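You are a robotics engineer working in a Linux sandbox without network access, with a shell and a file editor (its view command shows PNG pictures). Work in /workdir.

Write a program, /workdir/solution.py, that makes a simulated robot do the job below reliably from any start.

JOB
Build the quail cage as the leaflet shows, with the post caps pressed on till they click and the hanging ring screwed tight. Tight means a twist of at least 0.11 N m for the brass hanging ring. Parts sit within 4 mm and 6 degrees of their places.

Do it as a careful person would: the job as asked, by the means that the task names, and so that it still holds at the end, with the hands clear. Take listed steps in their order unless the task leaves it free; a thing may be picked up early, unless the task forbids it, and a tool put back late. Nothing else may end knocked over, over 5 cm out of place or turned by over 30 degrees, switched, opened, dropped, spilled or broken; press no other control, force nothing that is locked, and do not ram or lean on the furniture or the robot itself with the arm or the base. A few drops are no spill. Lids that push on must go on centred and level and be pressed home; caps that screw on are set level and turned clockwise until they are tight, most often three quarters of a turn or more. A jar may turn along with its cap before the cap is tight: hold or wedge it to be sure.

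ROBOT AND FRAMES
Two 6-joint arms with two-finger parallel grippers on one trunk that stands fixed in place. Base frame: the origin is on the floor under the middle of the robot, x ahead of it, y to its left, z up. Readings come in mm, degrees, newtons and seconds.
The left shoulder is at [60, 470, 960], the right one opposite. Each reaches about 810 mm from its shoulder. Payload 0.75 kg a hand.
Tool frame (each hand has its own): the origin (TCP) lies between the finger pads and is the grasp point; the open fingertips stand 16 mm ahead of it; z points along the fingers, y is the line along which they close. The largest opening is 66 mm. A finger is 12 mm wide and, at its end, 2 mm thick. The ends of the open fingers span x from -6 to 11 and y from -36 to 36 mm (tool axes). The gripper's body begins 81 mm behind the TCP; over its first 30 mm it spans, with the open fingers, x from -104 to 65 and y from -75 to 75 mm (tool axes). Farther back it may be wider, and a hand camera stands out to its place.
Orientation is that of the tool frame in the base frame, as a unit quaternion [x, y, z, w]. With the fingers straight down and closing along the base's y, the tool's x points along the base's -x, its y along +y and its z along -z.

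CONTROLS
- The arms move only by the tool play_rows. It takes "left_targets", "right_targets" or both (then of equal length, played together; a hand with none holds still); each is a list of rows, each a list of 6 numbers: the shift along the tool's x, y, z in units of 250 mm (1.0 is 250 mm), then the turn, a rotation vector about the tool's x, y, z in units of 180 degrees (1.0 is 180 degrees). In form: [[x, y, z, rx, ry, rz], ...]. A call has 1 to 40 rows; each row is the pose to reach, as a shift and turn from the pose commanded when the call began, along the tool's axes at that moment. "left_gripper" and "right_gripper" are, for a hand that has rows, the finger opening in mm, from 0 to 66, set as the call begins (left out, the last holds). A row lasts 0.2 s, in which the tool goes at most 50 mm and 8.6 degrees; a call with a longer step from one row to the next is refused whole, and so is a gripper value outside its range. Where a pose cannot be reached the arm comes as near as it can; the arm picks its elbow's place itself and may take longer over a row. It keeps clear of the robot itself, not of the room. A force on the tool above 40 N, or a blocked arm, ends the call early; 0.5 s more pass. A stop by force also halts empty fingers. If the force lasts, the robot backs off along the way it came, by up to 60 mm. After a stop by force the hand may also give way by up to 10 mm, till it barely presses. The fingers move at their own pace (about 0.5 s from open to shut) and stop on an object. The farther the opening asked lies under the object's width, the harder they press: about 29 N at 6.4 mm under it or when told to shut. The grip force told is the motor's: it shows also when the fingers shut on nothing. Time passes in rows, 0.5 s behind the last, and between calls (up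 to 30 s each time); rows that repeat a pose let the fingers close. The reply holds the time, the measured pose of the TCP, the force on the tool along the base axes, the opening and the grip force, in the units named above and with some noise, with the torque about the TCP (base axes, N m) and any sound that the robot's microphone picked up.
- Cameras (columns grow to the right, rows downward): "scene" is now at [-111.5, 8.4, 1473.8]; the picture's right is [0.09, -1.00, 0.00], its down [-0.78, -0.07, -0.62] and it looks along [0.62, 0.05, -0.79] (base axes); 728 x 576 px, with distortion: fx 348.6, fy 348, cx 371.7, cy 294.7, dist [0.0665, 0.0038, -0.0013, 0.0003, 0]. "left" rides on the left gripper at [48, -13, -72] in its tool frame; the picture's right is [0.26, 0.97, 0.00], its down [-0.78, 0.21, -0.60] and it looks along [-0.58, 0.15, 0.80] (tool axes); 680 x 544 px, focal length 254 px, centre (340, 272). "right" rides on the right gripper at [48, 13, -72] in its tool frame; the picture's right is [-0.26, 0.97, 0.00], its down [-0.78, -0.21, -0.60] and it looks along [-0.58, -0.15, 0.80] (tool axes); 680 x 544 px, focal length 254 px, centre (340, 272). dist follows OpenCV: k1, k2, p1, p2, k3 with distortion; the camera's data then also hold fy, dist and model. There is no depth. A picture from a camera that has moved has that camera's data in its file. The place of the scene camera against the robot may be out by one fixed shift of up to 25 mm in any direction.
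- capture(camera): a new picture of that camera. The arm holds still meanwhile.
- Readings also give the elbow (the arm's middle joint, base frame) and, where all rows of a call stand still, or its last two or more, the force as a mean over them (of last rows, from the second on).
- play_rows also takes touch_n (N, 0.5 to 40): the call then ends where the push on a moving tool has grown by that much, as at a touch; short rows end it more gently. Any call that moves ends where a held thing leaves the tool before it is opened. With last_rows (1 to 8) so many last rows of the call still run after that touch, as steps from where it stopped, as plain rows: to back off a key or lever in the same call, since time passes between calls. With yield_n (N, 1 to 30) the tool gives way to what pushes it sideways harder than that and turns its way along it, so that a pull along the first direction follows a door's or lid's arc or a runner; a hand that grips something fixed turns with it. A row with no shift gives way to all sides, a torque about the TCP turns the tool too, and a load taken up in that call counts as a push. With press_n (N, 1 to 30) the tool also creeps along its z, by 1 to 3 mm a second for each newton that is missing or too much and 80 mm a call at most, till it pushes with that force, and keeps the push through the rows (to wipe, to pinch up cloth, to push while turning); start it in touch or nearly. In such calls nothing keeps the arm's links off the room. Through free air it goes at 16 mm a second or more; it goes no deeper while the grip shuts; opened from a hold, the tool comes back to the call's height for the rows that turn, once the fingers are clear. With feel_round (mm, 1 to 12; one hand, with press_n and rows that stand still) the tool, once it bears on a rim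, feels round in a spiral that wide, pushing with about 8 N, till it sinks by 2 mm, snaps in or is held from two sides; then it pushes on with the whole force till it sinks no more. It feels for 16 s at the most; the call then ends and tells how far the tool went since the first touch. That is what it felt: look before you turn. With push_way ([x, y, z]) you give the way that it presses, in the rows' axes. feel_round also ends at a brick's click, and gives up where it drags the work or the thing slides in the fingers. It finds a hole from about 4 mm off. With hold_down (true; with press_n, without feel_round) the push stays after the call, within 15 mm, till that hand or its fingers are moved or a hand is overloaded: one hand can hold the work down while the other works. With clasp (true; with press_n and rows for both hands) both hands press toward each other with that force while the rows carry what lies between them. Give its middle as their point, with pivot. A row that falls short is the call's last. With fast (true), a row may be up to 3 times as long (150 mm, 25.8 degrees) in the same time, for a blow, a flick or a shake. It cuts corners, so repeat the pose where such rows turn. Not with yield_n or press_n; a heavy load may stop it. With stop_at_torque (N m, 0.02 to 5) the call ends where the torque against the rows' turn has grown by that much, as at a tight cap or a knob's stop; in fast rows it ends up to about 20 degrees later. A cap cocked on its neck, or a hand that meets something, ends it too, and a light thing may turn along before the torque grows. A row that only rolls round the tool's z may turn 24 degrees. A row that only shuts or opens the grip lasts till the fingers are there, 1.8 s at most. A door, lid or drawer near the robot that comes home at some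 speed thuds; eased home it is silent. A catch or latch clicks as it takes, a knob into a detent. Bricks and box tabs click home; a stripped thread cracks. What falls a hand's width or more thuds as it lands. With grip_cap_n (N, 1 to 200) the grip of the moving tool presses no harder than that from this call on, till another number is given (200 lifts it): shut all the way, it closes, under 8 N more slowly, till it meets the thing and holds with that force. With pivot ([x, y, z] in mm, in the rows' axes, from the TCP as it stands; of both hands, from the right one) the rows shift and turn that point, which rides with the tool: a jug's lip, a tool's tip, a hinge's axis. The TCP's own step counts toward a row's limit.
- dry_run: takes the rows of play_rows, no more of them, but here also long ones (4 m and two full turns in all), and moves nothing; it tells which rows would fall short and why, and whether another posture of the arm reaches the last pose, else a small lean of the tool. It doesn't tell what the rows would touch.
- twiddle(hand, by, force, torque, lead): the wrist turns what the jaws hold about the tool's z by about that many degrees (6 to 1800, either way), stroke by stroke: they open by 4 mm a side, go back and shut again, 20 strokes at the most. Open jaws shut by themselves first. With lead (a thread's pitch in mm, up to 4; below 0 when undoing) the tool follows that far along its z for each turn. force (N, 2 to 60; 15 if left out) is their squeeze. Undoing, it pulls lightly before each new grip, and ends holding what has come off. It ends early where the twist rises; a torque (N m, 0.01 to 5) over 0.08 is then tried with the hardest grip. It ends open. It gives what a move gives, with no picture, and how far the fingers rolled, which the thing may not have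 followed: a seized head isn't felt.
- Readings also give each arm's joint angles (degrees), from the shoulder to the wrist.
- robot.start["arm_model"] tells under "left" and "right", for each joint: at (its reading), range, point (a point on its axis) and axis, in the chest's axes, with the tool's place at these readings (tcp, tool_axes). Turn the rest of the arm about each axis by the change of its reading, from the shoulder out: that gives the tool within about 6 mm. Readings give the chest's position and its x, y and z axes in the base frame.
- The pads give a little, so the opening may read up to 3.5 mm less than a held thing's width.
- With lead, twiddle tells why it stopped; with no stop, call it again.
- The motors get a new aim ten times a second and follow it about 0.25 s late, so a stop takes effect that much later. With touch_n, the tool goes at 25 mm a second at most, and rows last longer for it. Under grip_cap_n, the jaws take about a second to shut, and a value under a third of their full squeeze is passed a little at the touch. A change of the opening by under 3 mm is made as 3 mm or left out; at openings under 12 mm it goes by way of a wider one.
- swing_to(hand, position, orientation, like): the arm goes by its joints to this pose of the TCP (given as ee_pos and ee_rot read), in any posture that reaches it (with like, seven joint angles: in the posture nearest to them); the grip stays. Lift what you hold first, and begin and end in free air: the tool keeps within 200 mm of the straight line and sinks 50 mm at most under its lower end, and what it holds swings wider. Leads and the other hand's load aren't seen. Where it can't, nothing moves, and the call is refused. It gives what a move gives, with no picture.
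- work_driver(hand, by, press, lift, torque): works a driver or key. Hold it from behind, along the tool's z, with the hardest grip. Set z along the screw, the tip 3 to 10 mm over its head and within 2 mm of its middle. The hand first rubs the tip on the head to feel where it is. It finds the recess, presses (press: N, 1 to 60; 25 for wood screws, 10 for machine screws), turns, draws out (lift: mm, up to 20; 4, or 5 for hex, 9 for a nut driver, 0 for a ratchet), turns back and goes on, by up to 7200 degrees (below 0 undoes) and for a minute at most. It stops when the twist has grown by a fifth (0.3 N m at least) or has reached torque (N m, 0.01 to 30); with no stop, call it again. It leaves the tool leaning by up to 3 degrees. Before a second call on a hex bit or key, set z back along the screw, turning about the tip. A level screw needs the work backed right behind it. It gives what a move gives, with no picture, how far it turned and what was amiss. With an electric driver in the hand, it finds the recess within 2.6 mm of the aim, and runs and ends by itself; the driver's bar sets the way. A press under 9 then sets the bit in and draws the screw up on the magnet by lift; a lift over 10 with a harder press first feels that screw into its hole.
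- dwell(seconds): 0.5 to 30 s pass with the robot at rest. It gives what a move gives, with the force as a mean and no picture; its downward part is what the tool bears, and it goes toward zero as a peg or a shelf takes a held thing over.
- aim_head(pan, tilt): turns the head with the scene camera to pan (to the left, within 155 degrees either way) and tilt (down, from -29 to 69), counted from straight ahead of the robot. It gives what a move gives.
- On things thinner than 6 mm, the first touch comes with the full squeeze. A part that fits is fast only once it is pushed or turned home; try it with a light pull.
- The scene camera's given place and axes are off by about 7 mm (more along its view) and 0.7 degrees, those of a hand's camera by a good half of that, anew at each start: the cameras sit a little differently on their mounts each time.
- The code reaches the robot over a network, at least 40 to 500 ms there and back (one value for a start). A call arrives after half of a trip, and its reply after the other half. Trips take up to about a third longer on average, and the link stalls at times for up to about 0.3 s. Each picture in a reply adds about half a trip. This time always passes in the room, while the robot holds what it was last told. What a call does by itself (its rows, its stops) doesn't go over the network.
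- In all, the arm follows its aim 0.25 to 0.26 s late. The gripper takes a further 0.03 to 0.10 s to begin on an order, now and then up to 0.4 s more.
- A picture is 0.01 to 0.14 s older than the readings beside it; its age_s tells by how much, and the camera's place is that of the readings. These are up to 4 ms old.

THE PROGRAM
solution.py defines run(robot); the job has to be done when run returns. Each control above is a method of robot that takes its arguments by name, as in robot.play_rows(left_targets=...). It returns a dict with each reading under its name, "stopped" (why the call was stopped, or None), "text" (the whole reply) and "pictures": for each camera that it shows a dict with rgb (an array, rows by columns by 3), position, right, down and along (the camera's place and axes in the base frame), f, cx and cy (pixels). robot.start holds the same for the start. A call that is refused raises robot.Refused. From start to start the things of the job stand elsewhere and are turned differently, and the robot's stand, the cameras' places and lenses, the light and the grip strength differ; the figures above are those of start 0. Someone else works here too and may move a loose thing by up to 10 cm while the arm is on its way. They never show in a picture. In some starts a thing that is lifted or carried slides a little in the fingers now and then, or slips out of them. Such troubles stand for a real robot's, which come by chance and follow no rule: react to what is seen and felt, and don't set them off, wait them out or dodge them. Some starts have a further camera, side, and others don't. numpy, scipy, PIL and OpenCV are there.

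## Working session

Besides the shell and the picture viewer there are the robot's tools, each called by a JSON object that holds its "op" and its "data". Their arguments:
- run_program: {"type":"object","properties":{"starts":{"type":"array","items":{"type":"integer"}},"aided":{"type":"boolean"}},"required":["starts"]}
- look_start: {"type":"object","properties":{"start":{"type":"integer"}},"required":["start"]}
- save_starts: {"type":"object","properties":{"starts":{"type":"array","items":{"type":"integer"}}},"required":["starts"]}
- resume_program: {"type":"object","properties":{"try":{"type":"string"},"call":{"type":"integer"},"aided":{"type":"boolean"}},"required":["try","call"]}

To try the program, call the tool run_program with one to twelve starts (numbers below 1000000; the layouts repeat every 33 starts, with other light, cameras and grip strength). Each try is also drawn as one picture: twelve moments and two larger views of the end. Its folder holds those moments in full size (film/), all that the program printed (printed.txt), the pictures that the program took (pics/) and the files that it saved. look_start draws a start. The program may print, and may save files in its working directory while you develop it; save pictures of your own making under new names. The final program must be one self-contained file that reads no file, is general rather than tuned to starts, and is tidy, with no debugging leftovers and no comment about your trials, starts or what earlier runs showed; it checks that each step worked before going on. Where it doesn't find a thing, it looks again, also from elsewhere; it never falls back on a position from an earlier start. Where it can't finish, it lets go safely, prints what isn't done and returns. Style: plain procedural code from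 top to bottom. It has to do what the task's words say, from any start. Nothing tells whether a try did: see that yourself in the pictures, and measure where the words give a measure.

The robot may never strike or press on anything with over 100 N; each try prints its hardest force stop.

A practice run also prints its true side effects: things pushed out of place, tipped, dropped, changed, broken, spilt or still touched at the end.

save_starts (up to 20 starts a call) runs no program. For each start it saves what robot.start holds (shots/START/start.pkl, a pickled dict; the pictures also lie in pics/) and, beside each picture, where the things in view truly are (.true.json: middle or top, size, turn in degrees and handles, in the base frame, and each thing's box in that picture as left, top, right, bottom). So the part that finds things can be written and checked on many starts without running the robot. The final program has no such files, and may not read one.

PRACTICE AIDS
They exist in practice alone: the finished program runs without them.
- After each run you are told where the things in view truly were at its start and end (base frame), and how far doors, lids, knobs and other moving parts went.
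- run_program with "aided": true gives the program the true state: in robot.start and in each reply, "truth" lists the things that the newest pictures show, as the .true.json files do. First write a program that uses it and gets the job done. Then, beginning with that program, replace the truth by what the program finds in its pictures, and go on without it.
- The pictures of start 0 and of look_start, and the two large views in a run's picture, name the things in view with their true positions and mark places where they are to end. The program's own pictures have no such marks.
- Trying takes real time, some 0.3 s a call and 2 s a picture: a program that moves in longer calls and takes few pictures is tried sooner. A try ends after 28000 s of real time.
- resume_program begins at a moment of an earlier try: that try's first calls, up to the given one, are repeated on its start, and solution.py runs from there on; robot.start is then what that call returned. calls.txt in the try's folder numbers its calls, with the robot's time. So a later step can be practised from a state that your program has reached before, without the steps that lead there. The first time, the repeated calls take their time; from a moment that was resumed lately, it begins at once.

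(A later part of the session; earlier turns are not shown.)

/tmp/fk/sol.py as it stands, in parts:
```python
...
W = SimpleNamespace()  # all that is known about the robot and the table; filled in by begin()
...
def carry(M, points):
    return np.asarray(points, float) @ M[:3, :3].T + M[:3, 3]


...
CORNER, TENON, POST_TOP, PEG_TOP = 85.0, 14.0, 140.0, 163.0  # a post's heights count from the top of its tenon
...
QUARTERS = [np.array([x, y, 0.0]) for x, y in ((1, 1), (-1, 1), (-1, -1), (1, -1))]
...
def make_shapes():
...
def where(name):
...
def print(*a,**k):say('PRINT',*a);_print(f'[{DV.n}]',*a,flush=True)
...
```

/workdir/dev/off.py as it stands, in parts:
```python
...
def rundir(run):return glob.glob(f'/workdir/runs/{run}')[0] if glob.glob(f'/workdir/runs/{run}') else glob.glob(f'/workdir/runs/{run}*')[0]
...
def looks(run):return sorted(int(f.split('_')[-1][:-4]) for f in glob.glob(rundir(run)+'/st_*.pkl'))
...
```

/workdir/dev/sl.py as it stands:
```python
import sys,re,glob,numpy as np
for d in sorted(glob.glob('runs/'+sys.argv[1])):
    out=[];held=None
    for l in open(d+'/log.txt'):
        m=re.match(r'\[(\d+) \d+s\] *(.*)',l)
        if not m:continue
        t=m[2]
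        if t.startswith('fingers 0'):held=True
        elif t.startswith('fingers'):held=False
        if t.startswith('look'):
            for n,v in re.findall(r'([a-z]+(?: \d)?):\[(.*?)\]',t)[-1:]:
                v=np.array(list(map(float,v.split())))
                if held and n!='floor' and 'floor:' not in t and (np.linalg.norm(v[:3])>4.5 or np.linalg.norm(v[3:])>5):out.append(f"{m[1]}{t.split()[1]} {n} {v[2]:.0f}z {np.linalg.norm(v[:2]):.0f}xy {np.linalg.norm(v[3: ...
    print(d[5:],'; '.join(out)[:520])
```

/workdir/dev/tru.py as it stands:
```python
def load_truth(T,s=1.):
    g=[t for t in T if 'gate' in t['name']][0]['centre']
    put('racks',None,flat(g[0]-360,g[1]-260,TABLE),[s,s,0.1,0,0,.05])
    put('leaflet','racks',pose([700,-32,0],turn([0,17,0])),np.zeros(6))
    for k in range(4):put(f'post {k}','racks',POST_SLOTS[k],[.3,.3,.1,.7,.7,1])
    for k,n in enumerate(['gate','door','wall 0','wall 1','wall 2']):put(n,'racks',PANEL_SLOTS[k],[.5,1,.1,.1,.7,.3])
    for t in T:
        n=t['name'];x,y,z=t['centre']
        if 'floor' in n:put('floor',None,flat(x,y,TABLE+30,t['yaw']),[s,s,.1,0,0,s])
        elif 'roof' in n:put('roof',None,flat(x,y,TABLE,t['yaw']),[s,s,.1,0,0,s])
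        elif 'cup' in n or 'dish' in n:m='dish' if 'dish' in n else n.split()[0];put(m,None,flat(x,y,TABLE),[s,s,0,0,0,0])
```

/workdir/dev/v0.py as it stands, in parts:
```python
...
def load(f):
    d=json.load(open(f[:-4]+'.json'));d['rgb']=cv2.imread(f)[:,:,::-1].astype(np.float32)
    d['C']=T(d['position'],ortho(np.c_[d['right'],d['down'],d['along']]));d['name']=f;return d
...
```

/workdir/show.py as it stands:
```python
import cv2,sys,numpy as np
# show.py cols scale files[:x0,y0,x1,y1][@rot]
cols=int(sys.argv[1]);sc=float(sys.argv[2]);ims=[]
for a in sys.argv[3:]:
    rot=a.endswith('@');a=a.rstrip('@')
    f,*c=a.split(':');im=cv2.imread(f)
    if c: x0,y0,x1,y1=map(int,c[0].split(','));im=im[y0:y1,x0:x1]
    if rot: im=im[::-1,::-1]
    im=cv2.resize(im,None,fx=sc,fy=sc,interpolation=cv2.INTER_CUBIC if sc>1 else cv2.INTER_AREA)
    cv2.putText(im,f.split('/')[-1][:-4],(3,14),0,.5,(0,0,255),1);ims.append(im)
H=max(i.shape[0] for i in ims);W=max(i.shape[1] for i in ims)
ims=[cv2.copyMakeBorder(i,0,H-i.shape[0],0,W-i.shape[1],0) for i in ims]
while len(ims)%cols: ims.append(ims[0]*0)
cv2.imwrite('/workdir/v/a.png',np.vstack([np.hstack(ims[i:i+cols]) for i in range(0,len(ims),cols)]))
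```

```bash
cd /workdir && python3 dev/lg.py 022_start7 330 720 | grep -E "CK|lowered|go_on|sits|PRINT|STOPP|MOVED|SOUND" | cut -c1-130 | head -n 70; echo; python3 dev/lg.py 022_start5 315 372 m | grep -v "try slid" | cut -c1-170
```

```text
344 lowered to 0.3
349 sits post 2 True [0.2 0.1]
349 CK place_post
376 lowered to 0.3
381 sits post 3 True [0.2 0.3]
381 CK place_wall left
406 lowered to 119.1
414 lowered to 0.8
414 go_on 0.8
419 sits wall 0 True [2.1 1.]
419 CK place_wall back
432 STOPPED play_rows stopped in row 6 (left hand): the force on the tool passed its limit at 40 N (the readings are from after th
432 PRINT Trying again: the left arm was stopped: stopped in row 6 (left hand): the force on the tool passed its limit at 40 N (th
454 lowered to 119.8
463 lowered to 0.6
463 go_on 0.6
478 lowered to 11.4
487 sits wall 2 True [2.9 0.5]
487 CK place_wall right
515 lowered to 120.1
524 lowered to 0.7
524 go_on 0.7
529 sits wall 1 True [1.3 1.8]
529 CK place gate
537 STOPPED play_rows stopped in row 5 (left hand): the held thing left the tool; the commanded pose is now the measured one
537 PRINT Trying again: the left arm was stopped: stopped in row 5 (left hand): the held thing left the tool; the commanded pose i
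565 lowered to 120.3
571 lowered to 55.3
571 go_on 55.3
581 sits gate True [1.9 1.7]
581 CK place door
607 lowered to 74.1
616 lowered to 2.3
616 go_on 2.3
621 sits door True [1.2 2.7]
621 CK place roof
637 MOVED cage floor [394.0, 96.0, 748.0] 88.0 [355.0, 125.0, 748.0] 82.0
637 MOVED yellow seed cup [432.0, 58.0, 765.0] 66.0 [389.0, 83.0, 765.0] 61.0
637 MOVED blue grit cup [435.0, 131.0, 765.0] 72.0 [399.0, 155.0, 765.0] 66.0
637 MOVED white sand dish [359.0, 97.0, 765.0] 52.0 [321.0, 129.0, 765.0] 46.0
637 MOVED red feeding gate [479.0, 92.0, 786.0] -92.0 [439.0, 114.0, 786.0] -98.0
637 MOVED teal cage door [480.0, 92.0, 855.0] -92.0 [440.0, 117.0, 855.0] -98.0
638 MOVED teal cage door [440.0, 117.0, 855.0] -98.0 [446.0, 116.0, 855.0] -97.0
667 lowered to 18.1
679 go_on 23.0
700 lowered to 18.8
711 go_on 23.0

315 r p3=86 | post 3[ 5. 7. -0.6]t0/0.2
316 r [579.2 -83. 882.2] err [0.5 0.4 1.4 -0.1 -0.4 -0.] F [-12.0, -9.7, 2.1] 
317 r p3=82 | post 3[ 4.9 5.7 -0.6]t0/0.2
318 r [583. -84.4 877.5] err [1.2 -0.9 0.3 -0. 0.1 -0.1] F [-11.1, -10.8, 1.1] 
319 r [583. -84.4 877.5] err [1.4 0.3 0.8 0.2 -0.1 -0.] F [7.5, 6.9, -3.5] 
320 r [593.3 -84.4 865.2] err [1.7 2. 1.5 0.2 -0.1 0.4] F [-9.8, -9.3, 2.3] 
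321 r [593.3 -84.4 865.2] err [1.3 1.2 0.2 0.1 -0.1 0.3] F [14.4, 13.9, -3.8] 
322 r [593.3 -84.4 865.2] err [0.3 -0.1 -0. 0.3 -0.2 -0.4] F [14.1, 13.2, -3.8] 
323 fingers 0 21.2 29.4
324 r [592.9 -83.8 900.4] err [-0.2 0.1 -1.2 -0.1 0. -0.3] F [3.0, 1.6, -6.6] c
325 r p3=86 p 3:[0.7 -0.2 -12.7 -0.1 -0.5 -0.1] | post 3[4.8 5.3 0.6]t0/0.2
327 r [263.5 5.4 934.1] err [-1.6 -1.5 -1.4 -0. 0.3 -0.3] F [-1.8, -10.1, -0.2] 
329 lr dish=95 blue=75 yellow=99 p0=88 p1=89 f=100 p3=77 | F[4. 6.5] post 3[0.7 0.5 0.4]t0/0.5
330 r [263. 6.3 908.9] err [-0.7 -0.7 -1.2 -0.3 -0.1 0.1] F [0.1, 1.7, 3.8] 
332 lr dish=90 blue=65 yellow=99 p0=88 p1=89 f=94 p3=82 p 3:[-0.8 0.1 -1.6 -0. 0.3 -0.2] | F[3.8 6.9] post 3[ 0.6 -0.7 -1.2]t0/0.4
333 r [263. 6.7 908.4] err [-0.5 -0. 0.1 -0.1 0.1 -0.] F [-1.7, -10.9, 0.4] 
334 r [263. 6.7 908.4] err [0. -0.8 -0.6 -0.1 -0. -0.1] F [-0.9, 3.4, 2.5] 
335 r [263. 6.7 908.4] err [0.6 -0.4 -0.2 -0. -0.1 -0.2] F [-1.6, -7.0, 1.1] 
336 r [263. 6.7 908.4] err [-0.1 0.7 1.8 0.2 -0.1 0.1] F [0.7, 2.0, -6.6] 
337 r [263. 6.7 904.9] err [-0.5 0.6 0.4 0.2 0.1 0.2] F [-0.4, 2.2, 4.1] 
338 r [263. 6.7 901.4] err [-0.4 -0.5 -0.8 -0.2 0.1 -0.2] F [-2.5, -8.2, 2.0] c
339 r [263. 6.7 897.9] err [0.2 -0.4 2. -0.1 -0. -0.5] F [-2.6, -4.1, 4.4] c
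340 r [263. 6.7 894.4] err [0.5 0. 0.5 -0.2 -0. -0.5] F [-1.0, -4.6, 2.7] c
341 r [263. 6.7 890.9] err [0.2 0.1 0.4 -0.3 -0. -0.2] F [0.1, 1.3, 4.3] c
342 r [263. 6.7 888.4] err [0.2 -0.4 1.5 0. -0.1 -0.4] F [-1.2, -0.5, 3.4] c
342 lowered to 0.5
343 fingers 35 35.0 0.0
344 r [234.4 6. 924.3] err [0.5 0. 0.7 -0.1 -0.4 -0.2] F [1.1, 1.1, -6.7] c
345 anchor right [0.04 0.18 0.01 0.11 0.01 0.]
347 lr dish=98 blue=71 yellow=100 p0=93 p1=89 p2=76 f=93 p3=78 | F[3.8 7. ] post 3[ 0.1 -0.1 -1.1]t0/0.4
347 sits post 3 True [0.3 0.3]
347 CK place_wall left
347 plan wall 2 ('left', 1.29, 'tilt', 30, 'w', 6, array([0., 0., 133.]), 'drop', 8)
347 plan wall 2 ('left', 0.37, 'tilt', 0, 'w', 6, array([0., 0., 133.]), 'drop', 0)
347 plan wall 2 ('left', 0.34, 'tilt', 0, 'w', 6, array([0., 0., 133.]), 'drop', 0)
347 plan wall 0 ('left', 1.09, 'tilt', 30, 'w', 6, array([0., 0., 133.]), 'drop', 8)
349 l [483.1 333.1 907.9] err [-0.5 -0.6 2.1 0.4 -0.1 0.1] F [-11.4, 5.6, 0.7] 
351 r [403.6 -61.4 986.7] err [-0.3 -1.1 0.9 0. 0.3 0.3] F [-8.7, -4.4, 0.5] 
352 l w0=93 | wall 0[2.2 6.9 0.5]t0/0.1
353 l [482.2 344.7 888.] err [0.4 0.9 1.5 -0. -0.2 0.1] F [1.8, -1.6, 3.8] 
354 l w0=89 | wall 0[3.1 7.3 0.5]t0/0.1
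355 l [483. 348.1 882.8] err [0.6 -0.6 -0. 0.1 0. 0.2] F [2.2, -2.0, 4.6] 
356 l [483. 356.1 868.9] err [0. -0.1 -0.5 -0. 0.3 -0.] F [2.0, -1.8, 4.0] 
357 fingers 0 4.8 28.9
358 l [483.1 356.5 912.9] err [-0.4 0.6 -0.4 0.2 0.2 0.1] F [1.2, 0.0, -6.4] c
359 l w0=63 w 0:[-3. 0.8 -0.7 2.5 -0.2 -0.1] | wall 0[ 1. -9. 16.3]t14/2.6
361 l [356.1 7.1 1070.6] err [1.2 -3.2 0.4 -0.2 -0.3 -0.2] F [-8.0, 20.2, -10.0] 
363 rl dish=95 blue=63 yellow=87 p0=62 p2=81 p3=79 f=61 w0=92 dish:[1.1 -1.7 -0. 0. -0. 0.1] blue:[1.1 -1.6 -0. 0. -0. 0.1] yellow:[1.2 -1.6 -0. 0. -0. 0.1] p 0:[0.9 -1.6
364 l [357.2 7.1 1055.] err [0.2 0.9 3.5 -0.1 -0.7 0.] F [-10.1, 19.3, -8.0] 
366 rl dish=100 blue=67 yellow=89 p0=61 p2=69 p3=78 f=60 w0=91 w 0:[28.1 2. 0.4 0.1 -12.2 0.2]
366 PRINT Trying again: the left arm does not reach far enough
366 PRINT STOPPED AS the left arm does not reach far enough
366 Traceback (most recent call last):
367 fingers 17.9 17.9 0.1
368 SOUND ['heard: thud']
368 fingers 31.9 32.0 0.0
370 l [330. 470. 1080.] err [1.1 -0.1 -0.4 0.1 0.1 -0.3] F [8.8, -0.5, 5.1] 
371 fingers 46.0 45.9 0.1
372 r [330. -470. 1080.] err [0.1 1.8 -4.1 0.5 0.5 0.2] F [8.3, 0.2, 5.6] 
372 PRINT FINISHED
372 CK end
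```

```bash
cd /workdir && python3 dev/lg.py 022_start3 562 628 m | grep -v "try slid" | sed -E 's/(dish|blue|yellow):\[[^]]*\]//g; s/err //' | cut -c1-190 | head -n 64
```

```text
562 l [247.1 29.6 990.5] [0.4 0.1 3.6 -0.5 -0.3 -0.] F [-6.2, 15.6, -3.2] 
563 l [247.1 29.6 990.5] [0.5 0. 2.3 -0.2 -0.2 0.] F [-3.9, 11.7, -0.5] 
564 l [247.1 29.6 990.5] [0.2 1.1 -0.7 0.3 0.1 0.1] F [1.2, -2.5, 6.2] 
565 l [247.1 29.6 990.5] [0.2 0.6 -0.1 0.1 0. -0.1] F [0.3, -0.4, -5.2] 
566 l [247.1 29.6 986.9] [-0.3 0.4 2.9 -0.6 -0.2 -0.3] F [7.5, -17.3, 5.9] 
567 l [247.1 29.6 983.4] [-0.8 0.7 0.2 0.3 0.2 -0.2] F [-2.9, 10.6, 0.5] c
568 l [247.1 29.6 979.9] [-1.2 0.2 2.3 0.1 0.1 0.] F [6.8, -17.9, 2.8] c
569 l [247.1 29.6 976.4] [-1. 0.1 1.6 0. 0.2 0.] F [0.7, -0.9, 7.2] c
570 l [247.1 29.6 972.9] [0.6 0.7 0.5 0.1 -0.1 -0.1] F [0.9, -3.0, 7.0] c
571 l [247.1 29.6 967.5] [0.9 -0.1 1.9 -0.1 -0.2 0.3] F [1.8, -1.6, 6.9] c
572 l [247.1 29.6 965.] [0.2 -0.2 2. 0.1 -0.1 0.2] F [1.4, -0.3, 5.8] c
572 lowered to 75.5
574 rl dish=100 blue=69 yellow=100 p0=70 p1=92 p2=21 p3=17 f=33 door=69 door:[-0.8 -40.3 8. -29.5 -0.4 -0.3]
574 go_on 94.0
575 l [245.8 28.1 1026.2] [-0.4 0.1 -1.8 0.2 0.2 -0.1] F [-6.7, 17.6, -8.1] c
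576 anchor left [0.02 0.34 0. 0.01 -0.02 0.]
576 PRINT Trying again: the left arm does not reach far enough
577 l door=89 door:[0.2 -4.6 0. -4.1 -0.1 -1.1] | door[-11.1 6.6 -9.6]t30/32.9
580 l [246.8 64.8 1018.1] [1.5 0.2 0.7 -0.1 -0.3 0.3] F [0.4, -1.4, 5.1] 
582 rl dish=100 blue=73 yellow=98 p0=71 p1=61 p2=100 p3=64 f=38 door=83
585 r [155.5 -12.6 1109.1] [1.5 -0.4 -0.9 -0.4 -0.2 0.] F [-0.8, -9.4, -4.2] 
587 rl dish=100 blue=89 yellow=100 p0=55 p1=70 p2=71 p3=95 f=57 door=82 door:[-2.5 11.8 4.8 -3.2 0.3 0.6]
588 l [248.8 49.1 981.5] [-0.8 -0.7 0.4 -0.1 -0.4 -0.3] F [-3.7, 7.3, 2.0] 
590 rl dish=100 yellow=68 p0=53 p1=53 p2=78 p3=89 f=56 door=73 door:[-1.7 16.8 5. 13.9 0.3 0.3]
591 l [247.5 49.3 975.9] [2.8 -5. 15.8 -2.1 -0.5 0.6] F [3.5, -4.5, 21.9] 
592 l [247.5 49.3 975.9] [1.9 -3.8 15.9 -2.2 -0.6 0.2] F [4.3, -4.9, 19.4] 
593 l [247.5 49.3 975.9] [1.2 -3.4 15.7 -2. -0.3 0.4] F [2.3, -0.8, 18.9] 
594 l [247.5 49.3 975.9] [1. -3.2 15.6 -1.9 -0.7 0.2] F [1.4, -2.8, 18.4] 
594 lowered to 114.8
595 l [248.6 46.1 983.4] [0. -1.2 9.7 -1. -0.3 0.1] F [2.2, -0.7, 13.5] c
596 anchor left [-0.01 -0.01 0.03 0.19 0. -0.1]
597 l [247.5 49.3 977.9] [0.6 -2.1 13.3 -1.8 -0.4 0.4] F [-1.8, 1.1, 15.5] 
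599 rl dish=100 blue=79 yellow=100 p0=60 p1=75 p2=89 p3=87 f=42 door=69 p 0:[0. 0.3 0. 1.8 0.6 0.9] p 1:[-0.1 -1.4 0. 2. 0.5 0.9] p 2:[1.8 0.3 -0. 1. -0.2 0.9] p 3:[1.8 -1.4 0. -0.2 -0.5 0.4
600 l [248.4 46.6 975.] [2.4 -2.2 20.3 -2.6 -0.8 0.5] F [1.8, 2.5, 25.5] 
601 l [248.4 46.6 975.] [1.7 -2.6 20.3 -2.6 -0.8 0.5] F [1.9, 1.0, 24.7] 
602 l [248.4 46.6 975.] [0.9 -2.7 20.2 -2.5 -0.8 0.4] F [0.5, 1.8, 25.2] 
603 l [248.4 46.6 975.] [0.7 -2.7 20.3 -2.6 -0.8 0.4] F [0.1, 0.7, 24.8] 
603 lowered to 119.6
604 l [249.2 43.8 983.3] [2.6 -1.3 14.3 -1.8 -0.2 0.5] F [1.0, 1.2, 19.8] c
605 anchor left [-0.01 0.21 0.07 0.1 -0.01 -0.2]
606 l [248.4 46.6 977.] [-1.1 0.4 -2.2 0.1 0.4 -0.2] F [-3.3, 6.2, 1.9] 
608 r [334.7 -50. 1043.8] [-2.3 -0.3 2.5 -0. 0.3 0.4] F [1.7, 1.6, 3.7] 
610 rl dish=99 blue=79 yellow=100 p1=65 p2=71 p3=72 f=41 door=76 p 1:[1.6 1.3 -0. -1.3 0.1 0.] door:[-4. 5.2 -4.9 4.8 2. 1.1]
611 l [250.7 48.3 979.4] [-1.3 0.3 -1.8 0.2 0.3 -0.] F [5.9, -8.7, -3.0] 
612 l [250.7 48.3 979.4] [-0.2 0.5 -0.2 -0. 0.1 0.] F [-0.3, -2.4, -5.1] 
613 l [250.7 48.3 975.7] [-1. 0.2 -0.4 0. 0.2 -0.1] F [2.7, 0.1, 3.5] 
614 l [250.7 48.3 972.2] [-0.5 -0.2 -1.8 0.4 0.2 -0.2] F [-2.3, -0.3, 3.2] c
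615 l [250.7 48.3 968.7] [0.3 -1. -0.2 0.1 0.1 -0.1] F [0.2, -1.4, 4.6] c
616 l [250.7 48.3 965.2] [0.2 -0.8 0.7 -0.1 0.2 0.1] F [0.4, -1.2, 4.6] c
617 l [250.7 48.3 961.7] [0.1 -0.9 -0.8 -0.1 0.1 -0.] F [0.8, -1.5, 3.1] c
618 l [250.7 48.3 956.4] [-0.2 -0.3 -1. -0.1 0.1 -0.] F [-0.2, -2.6, 5.4] c
618 lowered to 75.0
620 rl dish=96 blue=82 yellow=98 p1=68 p2=65 p3=57 f=40 door=77 door:[0.7 -0.6 -2.9 -0.8 -1.6 -0.3]
621 l [252.1 47.2 934.6] [-1.5 -0.6 -0.7 -0.2 -0. -0.2] F [0.1, -1.2, 3.3] c
622 l [252.1 47.2 915.4] [-1.3 -0.6 -0.3 -0.2 0.3 -0.] F [-0.7, -1.0, 4.0] c
622 lowered to 32.7
622 go_on 32.7
623 fingers 19 18.9 0.0
624 l [250.2 85.8 937.2] [-2.6 -1.1 -0.1 -0.3 0.4 -0.1] F [4.9, -8.4, -4.7] c
625 anchor left [-0.04 0.04 0.01 -0.2 0.01 0.1]
627 rl dish=98 blue=73 yellow=95 p1=55 p2=82 p3=57 f=32 door=87 p 1:[-0.2 -0.5 -0. -1.6 -0.4 -0.2] p 2:[0. -0.4 -0. 1.8 0. 0.7] p 3:[0.1 -0.4 0. 1.8 -0.4 -0.4] door:[-2. -1.3 -0.1 0.2 0.6 -0
627 sits door True [1.9 0.3]
627 CK place roof
627 plan roof ('right', 1.15, 'tilt', 20, 'w', 25, array([0., 0., 61.]), 'drop', 0)
```

```bash
cd /workdir && python3 show.py 4 0.37 runs/022_start5/o_0359.jpg runs/022_start5/o_0362.jpg runs/022_start5/o_0363.jpg runs/022_start5/o_0365.jpg runs/022_start3/o_0573.jpg runs/022_start3/o_0574.jpg runs/022_start3/o_0626.jpg runs/022_start3/o_0627.jpg
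```

```text
(no output)
```

View /workdir/v/a.png

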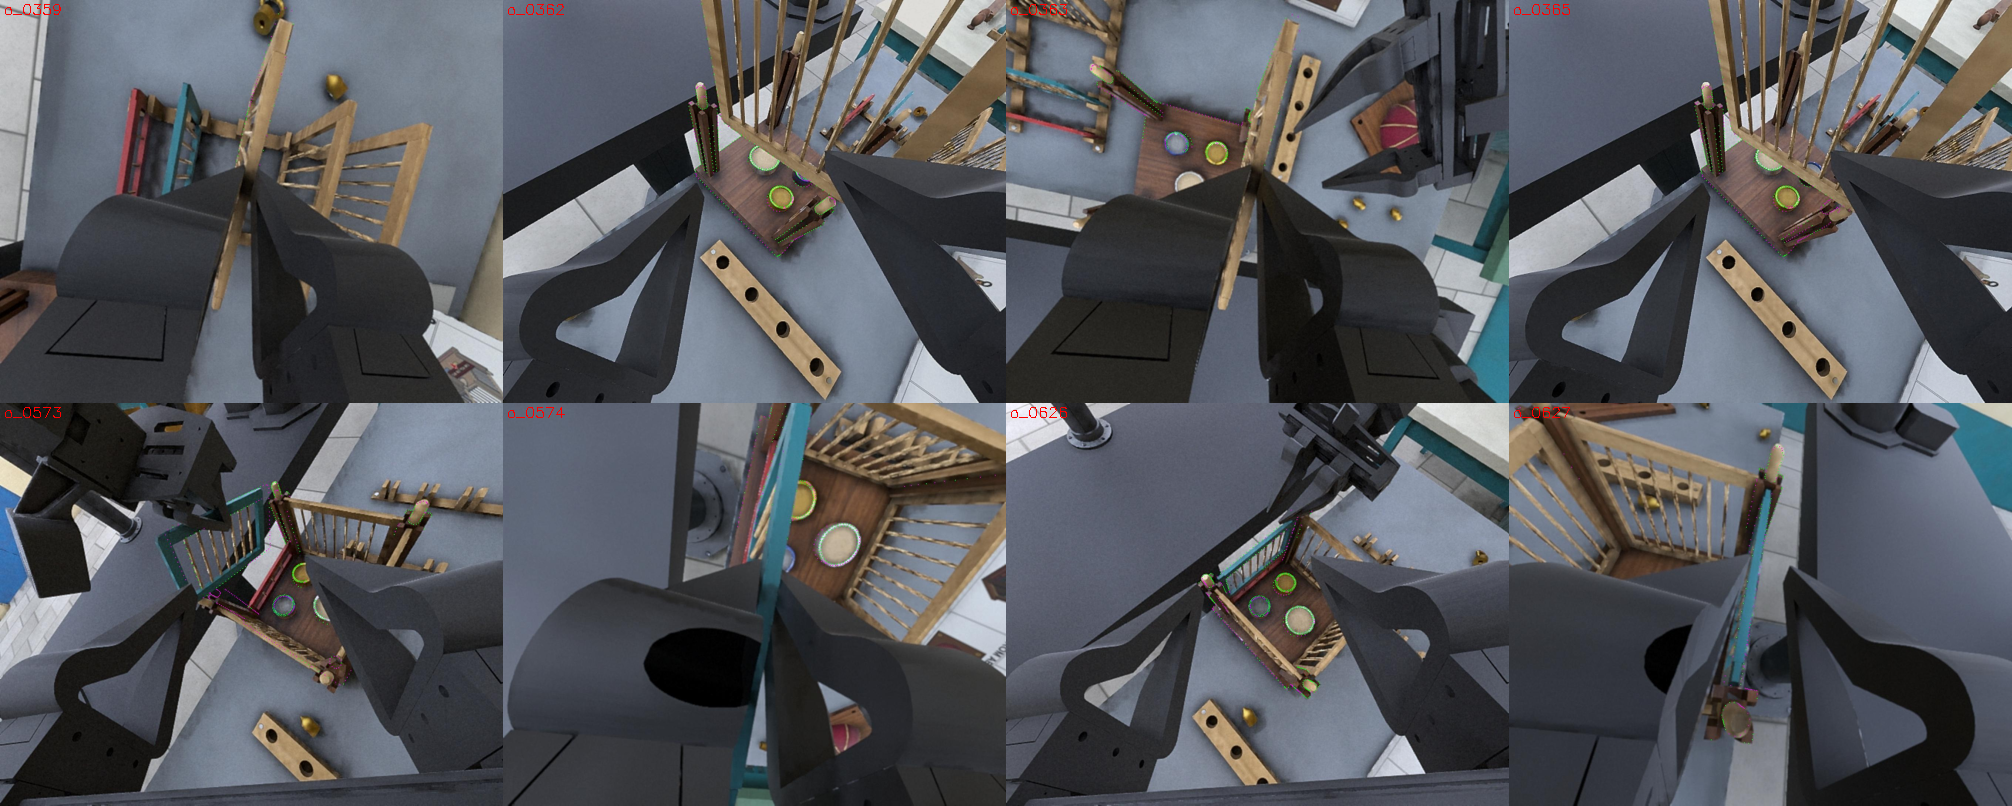

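```bash
cd /workdir && cat > /tmp/a.py <<'E'
exec(open('/workdir/dev/off.py').read())
for run,lo in (('022_start3',520),('022_start7',560),('022_start0',0),('022_start11',0),('022_start12',0),('022_start15',0),('022_start24',0),('022_start25',0)):
    d=rundir(run);L=looks(run)
    cks=[(int(l.split()[0][1:]),l.split('CK')[1].split(' wall ')[0]) for l in open(d+'/log.txt') if 'CK' in l]
    n0=[n for n,t in cks if 'roof' in t][0]
    sel=[n for n in L if n0-25<n<n0+60][::2] if lo else [n for n in L if n0<n<n0+32][-1:]
    for n in sel:
        vars(W).update(pickle.load(open(f'{d}/st_{n}.pkl','rb'))[1]);W.shapes=make_shapes()
        F=where('floor');o=[(carry(where(W.post_at[c]),[0,0,PEG_TOP])-carry(F,CORNER*QUARTERS[c]))[:2].round(1) for c in range(4)]
        print(run[4:],n,*o,'door',(where('door')[:3,3]-F[:3,3]).round(1))
E
python3 /tmp/a.py; python3 dev/lg.py 022_start7 621 640 m p | grep -v "try slid" | sed -E 's/(dish|blue|yellow):\[[^]]*\]//g; s/err //' | grep -v MOVED | cut -c1-150; python3 dev/lg.py 022_start7 419 434 m p | grep -v "try slid" | sed -E 's/(dish|blue|yellow):\[[^]]*\]//g; s/err //' | cut -c1-150
```

```text
start3 610 [-0.8 -1.8] [ 0.5 -3.8] [ 0.3 -5.4] [-1.7  1.5] door [-86.6  -3.3 145.1]
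start3 627 [-1.7  0.9] [ 0.5 -3.7] [ 0.8 -1.5] [ 0.3 -1.3] door [-84.5  -1.7  46. ]
start3 632 [-1.5 -4.3] [ 0.5 -3.7] [-0.3  3.1] [-0.8 -6.2] door [-86.5  -2.6  45.9]
start3 644 [-1.5 -4.3] [ 0.5 -3.7] [-0.3  3.1] [-0.8 -6.2] door [-86.5  -2.6  45.9]
start3 658 [-0.3 -3.8] [-1.2  1.5] [0.3 3.4] [ 0. -6.] door [-86.3  -1.5  46.2]
start3 681 [ 0.2 -1.4] [-1.3  0.8] [-1.1  5.8] [ 0.  -4.4] door [-86.3  -2.1  46.1]
start7 598 [-0.7 -1.1] [-0.6 -0.2] [0.7 1.2] [-1.   0.5] door [ 84.   -3.5 146. ]
start7 621 [-0.7 -1.2] [-0.6 -0.3] [0.5 1.2] [-0.8  0.8] door [84.7 -2.4 46. ]
start7 627 [-0.7 -1.2] [-0.6  3.2] [-0.5  0.9] [-1.7  1.2] door [85.  -2.4 48.4]
start7 640 [-0.7 -1.2] [-0.6  3.2] [-0.5  0.9] [-1.7  1.2] door [85.  -2.4 48.4]
start7 649 [-0.7 -1.1] [-0.6  3.2] [-0.6  0.9] [-1.8  1.2] door [85.  -2.1 48.4]
start7 656 [-0.7 -1.2] [-0.2  3.5] [-0.6  0.9] [-1.8  1.2] door [85.  -2.1 48.4]
start7 669 [-0.3 -0.8] [-0.2  3.4] [-0.6  0.9] [-1.8  1.3] door [85.  -3.  48.4]
start7 679 [-0.  -0.8] [-0.3  3.4] [-0.6  0.9] [-1.8  1.2] door [85.  -2.  48.4]
start0 646 [-0.2  0. ] [-2.8  1.2] [-1.   3.2] [-0.4  0.5] door [  3.3 -84.5  47.1]
start11 640 [0.3 0.7] [-2.   1.2] [-1.5  1.1] [-0.3 -1.3] door [-2.4 84.7 45.6]
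start12 550 [-0.4  0.5] [-1.4 -0.3] [-1.9 -0.6] [-2.1  0.9] door [-5.1 85.  46.4]
start15 578 [-0.8  0.1] [0.3 0.7] [-1.   0.5] [-0.8 -1.2] door [-2.2 84.4 47.4]
start24 583 [1.1 0. ] [-0.4 -0.2] [-1.7 -1.4] [0.5 0.2] door [-85.7  -1.7  47. ]
start25 604 [-0.6  0.7] [-0.4  0.2] [0.2 1.6] [-1.2  1. ] door [-85.4   1.3  46.8]
621 rl dish=84 blue=94 yellow=92 p0=72 p2=72 p3=47 f=40 door=72 door:[0.5 0.3 2.4 0.2 -0.4 -0.1]
621 sits door True [1.2 2.7]
621 CK place roof
621 plan roof ('right', 1.63, 'tilt', 40, 'w', 25, array([0., 0., 61.]), 'drop', 0)
622 r [685.8 -296. 835.2] [0.7 -3.9 -10.3 -0.9 1. 0.2] F [2.7, 2.3, 4.0] 
624 l [301.9 207.5 1096.9] [0.6 -1.1 -0.9 0. -0. -0.3] F [7.7, -6.8, 4.7] 
625 r roof=67 | roof[ 1. -5.6 0.3]t0/0.1
626 r [700.5 -299.1 817.5] [1.8 -0.9 -3.6 -0.8 -0.2 0.3] F [-17.4, -7.0, 2.6] 
627 r roof=59 | roof[ 1. -5.6 0.3]t0/0.1
628 r [704.3 -300. 812.9] [0.4 -2.3 -3.4 -0.9 0.1 0.2] F [-19.8, -6.8, 2.6] 
629 r [704.3 -300. 812.9] [-1.3 -2.2 -4.8 -0.5 0.7 -0.2] F [7.4, 2.4, -4.2] 
630 r [714.3 -302.3 800.7] [1.4 0. -1.7 -0.6 -0.1 0.] F [-20.7, -7.9, 2.7] 
631 r [714.3 -302.3 800.7] [1.1 -0.7 -2.4 -0.2 0.2 0.] F [11.6, 5.2, -5.2] 
632 r [714.3 -302.3 800.7] [0.6 -0.7 -3.4 -1. -0. 0.4] F [15.4, 6.1, -5.4] 
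633 r [714.3 -302.3 800.7] [0.1 -0.6 -1.5 -0.4 -0.1 0.4] F [22.0, 8.3, -5.1] 
634 fingers 0 25.4 32.9
635 r [715.3 -303.1 837.9] [-2.4 -1.8 -11.4 -0.7 1. -0.1] F [-2.5, -0.9, -9.8] c
636 r roof=48 | roof[ 0.9 -6.7 0.3]t1/0.7
638 r [395.7 91.6 1013.4] [1.2 0. -15.9 -1.1 0.7 0.2] F [-12.5, -19.4, -8.2] 
640 lr p0=3 p1=18 p3=31 f=22 roof=78 roof:[-3.2 1. -3.8 1.3 -1.6 -1.6]
419 rl dish=87 blue=64 yellow=100 p0=92 p1=80 p2=83 p3=45 f=45 w0=92
419 sits wall 0 True [2.1 1.]
419 CK place_wall back
419 plan wall 2 ('left', 1.98, 'tilt', 20, 'w', 6, array([0., 0., 133.]), 'drop', 0)
419 plan wall 2 ('left', 2.13, 'tilt', 20, 'w', 6, array([0., 0., 133.]), 'drop', 0)
419 plan wall 2 ('left', 1.98, 'tilt', 20, 'w', 6, array([0., 0., 133.]), 'drop', 0)
422 l [645.7 361.8 911.2] [0.2 -2.3 0. -0.2 0.2 -0.1] F [-16.1, 1.3, -0.8] 
424 r [272.9 4. 1112.5] [0.5 -1.9 2.8 0.4 0.1 0.1] F [8.0, 15.6, 7.9] 
425 l w2=87 | wall 2[ 0.4 -5.6 0.4]t0/0.0
426 l [648.6 353.8 889.7] [0.7 1.1 0.8 0.2 -0.3 0.2] F [4.2, 0.1, 4.5] 
427 l w2=73 w 2:[-1. -1.8 -0. 0. 0. -0.] | wall 2[-0.6 -7.4 0.4]t0/0.0
428 l [648.3 350. 884.1] [1. 1.1 2.5 0.1 -0.2 0.] F [-10.2, 1.5, 2.2] 
429 l [648.3 350. 884.1] [1. 0.4 2.2 -0. -0.2 0.] F [24.2, -2.3, -0.5] 
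430 l [649.8 344.5 869.1] [-0. 0. -2.2 0.2 0.1 -0.] F [4.9, -0.1, 4.2] 
431 fingers 0 3.0 33.2
432 STOPPED play_rows stopped in row 6 (left hand): the force on the tool passed its limit at 40 N (the readings are from after the stop); the command
432 PRINT Trying again: the left arm was stopped: stopped in row 6 (left hand): the force on the tool passed its limit at 40 N (the readings are from 
433 l [646.9 344.6 897.6] [1.9 -0.9 16.1 -0.4 -1.6 -0.1] F [-1.3, -0.4, -7.3] c
434 anchor left [-0. 0.15 0.44 -0. -0.11 0.1]
```

```bash
cd /workdir && F='s/(dish|blue|yellow):\[[^]]*\]//g; s/err //'; python3 dev/lg.py 022_start0 193 202 m p | sed -E "$F" | cut -c1-130; echo; python3 dev/lg.py 022_start7 535 541 m p | sed -E "$F" | cut -c1-130; echo; python3 dev/lg.py 022_start9 160 175 m p | sed -E "$F" | cut -c1-150; echo; python3 dev/lg.py 022_start26 30 60 p | grep -E "CK|plan" | cut -c1-100; grep -h -E "held thing left" runs/0[01]*/log.txt | grep STOPPED | wc -l;  grep -E "held thing left" runs/0[01]*/log.txt | grep STOPPED | cut -c1-90; sed -n '166,168p' runs/022_start9/calls.txt; ls runs/022_start9/o_01[67]*
```

```text
193 l [534.8 511.8 782.] [0.6 -0.5 0.3 0.1 -0.2 -0.] F [3.4, 1.3, 5.4] 
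194 l [535. 511.7 766.] [0.6 -0.2 0. 0.1 -0.3 0.2] F [3.5, 0.5, 3.9] 
195 fingers 0 40.3 29.0
196 STOPPED play_rows stopped in row 6 (left hand): the held thing left the tool; the commanded pose is now the measured one
196 PRINT Trying again: the left arm was stopped: stopped in row 6 (left hand): the held thing left the tool; the commanded pose i
197 fingers 14.0 14.0 0.0
198 anchor left [-0.03 0.28 -0.01 -0.01 -0. 0.]
199 l [488.4 560.3 925.9] [-0.2 -0. 0.4 -0. -0.2 0.6] F [11.8, 5.5, -1.2] 
200 l f=29 gate=64 door=44 w0=83 w1=82 w2=89 ring=76 cap1=84
200 discover left yellow[540. 513. 733.] scans
200 plan yellow ('left', 1.09, 'tilt', 0, 'w', 42.0, array([0., 0., 24.]), 'drop', 0)
201 l [540.7 516.1 811.] [-0.4 -0.2 0.7 -0.2 0.1 0.4] F [-15.0, -0.6, 0.9] 
202 l yellow=63 | yellow[-6.1 -3.5 -0. ]t0/0.1

535 l [408.3 342.8 790.1] [0.1 -0.6 0.2 -0.1 -0.3 0.1] F [3.0, 0.3, 4.5] 
536 fingers 0 4.9 33.6
537 STOPPED play_rows stopped in row 5 (left hand): the held thing left the tool; the commanded pose is now the measured one
537 PRINT Trying again: the left arm was stopped: stopped in row 5 (left hand): the held thing left the tool; the commanded pose i
538 fingers 14.0 14.0 0.0
539 anchor left [-0.02 0.05 -0. -0.11 0.01 0.1]
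540 l [432.6 321.7 966.6] [-0.6 0.9 -0.5 -0.1 -0. -0.1] F [0.6, 0.4, -6.7] 
541 l f=48 door=66 w1=100 cap0=82
541 discover left gate[412. 343. 738.] scans
541 plan gate ('left', 3.43, 'tilt', 10, 'w', 6, array([16., 0., 40.]), 'drop', 56)

160 l blue=73 | blue[6. 7.4 0.3]t0/0.4
161 l [429.5 520. 782.3] [1.4 -0.7 1.1 -0.1 -0.4 -0.] F [3.2, 1.2, 5.0] 
162 l [429.5 520. 782.3] [-0.6 -0.5 -0.3 -0.1 -0. 0.] F [2.7, -0.7, 2.2] 
163 l [429.6 520. 766.3] [0.3 0.5 0.6 0.1 -0. 0.3] F [-10.6, -1.7, 4.8] 
164 fingers 0 40.7 29.8
165 l [431. 520.3 801.9] [-0.5 0.2 -0.1 0.3 0.3 0.5] F [-1.4, -0.7, -8.2] c
166 l blue=73 | blue[5.9 7. 0.5]t1/0.9
167 STOPPED play_rows stopped in row 8 (left hand): the held thing left the tool; the commanded pose is now the measured one
167 SOUND ['heard: thud']
167 PRINT Trying again: the left arm was stopped: stopped in row 8 (left hand): the held thing left the tool; the commanded pose is now the measured o
168 fingers 14.0 14.1 0.0
169 anchor left [0.04 0.06 -0.01 -0.08 0.02 0.]
170 l [374.6 474.5 977.2] [-1.2 0.4 -0.4 -0.3 0.3 -0.1] F [-0.6, 0.3, -8.3] 
171 l f=36 roof=100 p3=84 gate=54 door=53 w0=93 w1=54 w2=80 yellow=44 ring=86 cap0=87
171 discover left scans blu38
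172 r [497.7 -329.6 941.9] [-0.2 -1.4 5.9 0.5 0. -0.6] F [-10.7, 1.2, -1.3] 
173 r f=53 roof=89 p0=95 p1=100 p2=95 p3=96 cap1=87 cap3=95
173 discover right scans
175 l [583.2 528.5 944.7] [-0.6 -1.4 -0.1 -0.3 0.1 -0.] F [-9.9, -4.3, 1.5] 

40 CK clear_away blue None
40 CK clear_away yellow None
40 plan yellow ('right', 0.37, 'tilt', 0, 'w', 42.0, array([0., 0., 24.]), 'drop', 0)
40 plan yellow ('right', 0.37, 'tilt', 0, 'w', 42.0, array([0., 0., 24.]), 'drop', 0)
22
runs/014_start12/log.txt:[32 67s] STOPPED play_rows stopped in row 18 (left hand): the hel
runs/014_start15/log.txt:[593 958s] STOPPED play_rows stopped in row 4 (left hand): the he
runs/014_start15/log.txt:[611 985s] STOPPED play_rows stopped in row 4 (left hand): the he
runs/014_start15/log.txt:[684 1118s] STOPPED play_rows stopped in row 4 (left hand): the h
runs/014_start21/log.txt:[649 1060s] STOPPED play_rows stopped in row 4 (left hand): the h
runs/014_start21/log.txt:[680 1107s] STOPPED play_rows stopped in row 4 (left hand): the h
runs/014_start21/log.txt:[696 1133s] STOPPED play_rows stopped in row 4 (left hand): the h
runs/014_start21/log.txt:[713 1160s] STOPPED play_rows stopped in row 4 (left hand): the h
runs/014_start25/log.txt:[604 909s] STOPPED play_rows stopped in row 4 (left hand): the he
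runs/014_start4/log.txt:[806 1367s] STOPPED play_rows stopped in row 4 (left hand): the he
runs/014_start4/log.txt:[838 1418s] STOPPED play_rows stopped in row 4 (left hand): the he
runs/014_start4/log.txt:[854 1444s] STOPPED play_rows stopped in row 4 (left hand): the he
runs/014_start7/log.txt:[718 1140s] STOPPED play_rows stopped in row 3 (left hand): the he
runs/014_start7/log.txt:[733 1163s] STOPPED play_rows stopped in row 5 (left hand): the he
runs/014_start7/log.txt:[750 1189s] STOPPED play_rows stopped in row 4 (left hand): the he
runs/014_start7/log.txt:[768 1216s] STOPPED play_rows stopped in row 6 (left hand): the he
runs/014_start9/log.txt:[128 241s] STOPPED play_rows stopped in row 7 (left hand): the hel
runs/014_start9/log.txt:[142 263s] STOPPED play_rows stopped in row 6 (left hand): the hel
runs/014_start9/log.txt:[751 1150s] STOPPED play_rows stopped in row 4 (left hand): the he
runs/014_start9/log.txt:[803 1222s] STOPPED play_rows stopped in row 4 (left hand): the he
runs/014_start9/log.txt:[819 1246s] STOPPED play_rows stopped in row 4 (left hand): the he
runs/014_start9/log.txt:[838 1274s] STOPPED play_rows stopped in row 4 (left hand): the he
166 289.9 s capture
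167 293.2 s play_rows
168 294.5 s play_rows
runs/022_start9/o_0160.jpg
runs/022_start9/o_0166.jpg
runs/022_start9/o_0171.jpg
runs/022_start9/o_0173.jpg
runs/022_start9/o_0176.jpg
runs/022_start9/o_0178.jpg
```

```bash
cd /workdir && python3 dev/sl.py '022*' | cut -c1-420; python3 dev/sl.py '014*' | cut -c1-300; for s in 0 7 9; do grep -E "plan (yellow|gate|blue)" runs/022_start$s/log.txt | cut -c1-110 | head -n 5; done; python3 show.py 3 0.5 runs/022_start9/o_0166.jpg runs/022_start9/o_0171.jpg runs/022_start9/o_0176.jpg
```

```text
022_start0 379lr post 3 -17z 1xy 1d; 674rl cap 1 -1z 3xy 6d
022_start11 512rl wall 2 8z 1xy 1d
022_start12 
022_start15 
022_start24 350l wall 2 1z 5xy 2d; 768r cap 3 3z 9xy 9d; 775lr cap 3 -13z 2xy 25d; 813lr cap 3 -1z 1xy 6d; 905lr cap 3 -1z 0xy 6d; 1029lr cap 3 -1z 2xy 6d
022_start25 
022_start26 
022_start29 58l cap 1 5z 4xy 1d
022_start3 467rl wall 0 -4z 2xy 0d; 470rl wall 0 4z 4xy 1d; 516rl gate -1z 5xy 1d; 558rl door 11z 10xy 7d; 561rl door -8z 15xy 13d; 574rl door 8z 40xy 30d; 577l door 0z 5xy 4d; 587rl door 5z 12xy 3d; 590rl door 5z 17xy 14d; 610rl door -5z 7xy 5d; 795lr roof 0z 5xy 7d; 826lr roof -0z 6xy 5d; 969lr roof -0z 6xy 5d
022_start5 325r post 3 -13z 1xy 1d; 366rl wall 0 0z 28xy 12d
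022_start7 435l wall 2 -2z 5xy 2d; 443rl wall 2 -3z 6xy 1d; 446rl wall 2 12z 2xy 1d; 456rl wall 2 -10z 2xy 1d; 640lr roof -4z 3xy 3d; 645lr roof 4z 3xy 1d; 669lr roof 1z 9xy 9d; 814lr roof 2z 4xy 3d; 846r roof 1z 4xy 3d
022_start9 
014_start0 336lr post 3 24z 4xy 3d; 339lr post 3 -15z 9xy 5d; 412r post 3 -0z 5xy 3d
014_start12 
014_start15 
014_start18 438l wall 2 38z 20xy 10d; 442rl wall 2 6z 31xy 18d; 445rl wall 2 6z 50xy 33d
014_start2 815rl cap 0 0z 5xy 9d; 993rl cap 0 -0z 4xy 5d
014_start21 94lr dish 4z 10xy 3d; 177l yellow -2z 4xy 6d; 312lr post 3 3z 4xy 1d; 497rl door -9z 1xy 1d; 598l cap 1 2z 1xy 17d
014_start25 503rl door -0z 5xy 1d; 643rl cap 2 4z 2xy 1d
014_start4 264lr post 1 2z 4xy 0d; 521rl door 3z 6xy 1d; 603lr roof 4z 8xy 5d
014_start7 564rl gate -5z 2xy 3d
014_start9 397rl wall 2 7z 2xy 1d; 513rl gate -6z 1xy 1d; 549rl door 2z 4xy 0d
[38 74s] plan yellow ('left', 0.36, 'tilt', 0, 'w', 42.0, array([ 0.,  0., 24.]), 'drop', 0)
[38 74s] plan yellow ('left', 0.36, 'tilt', 0, 'w', 42.0, array([ 0.,  0., 24.]), 'drop', 0)
[145 253s] plan blue ('left', 1.43, 'tilt', 10, 'w', 42.0, array([ 0.,  0., 24.]), 'drop', 0)
[185 321s] plan yellow ('left', 1.09, 'tilt', 0, 'w', 42.0, array([ 0.,  0., 24.]), 'drop', 0)
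[200 354s] plan yellow ('left', 1.09, 'tilt', 0, 'w', 42.0, array([ 0.,  0., 24.]), 'drop', 0)
[25 56s] plan yellow ('left', 0.37, 'tilt', 0, 'w', 42.0, array([ 0.,  0., 24.]), 'drop', 0)
[25 56s] plan yellow ('left', 0.37, 'tilt', 0, 'w', 42.0, array([ 0.,  0., 24.]), 'drop', 0)
[169 298s] plan blue ('left', 1.24, 'tilt', 0, 'w', 42.0, array([ 0.,  0., 24.]), 'drop', 0)
[202 348s] plan yellow ('left', 1.22, 'tilt', 0, 'w', 42.0, array([ 0.,  0., 24.]), 'drop', 0)
[529 841s] plan gate ('left', 3.18, 'tilt', 10, 'w', 6, array([ 0.,  0., 40.]), 'drop', 48)
[43 82s] plan blue ('left', 0.38, 'tilt', 0, 'w', 42.0, array([ 0.,  0., 24.]), 'drop', 0)
[43 82s] plan blue ('left', 0.38, 'tilt', 0, 'w', 42.0, array([ 0.,  0., 24.]), 'drop', 0)
[154 265s] plan blue ('left', 1.15, 'tilt', 0, 'w', 42.0, array([ 0.,  0., 24.]), 'drop', 0)
```

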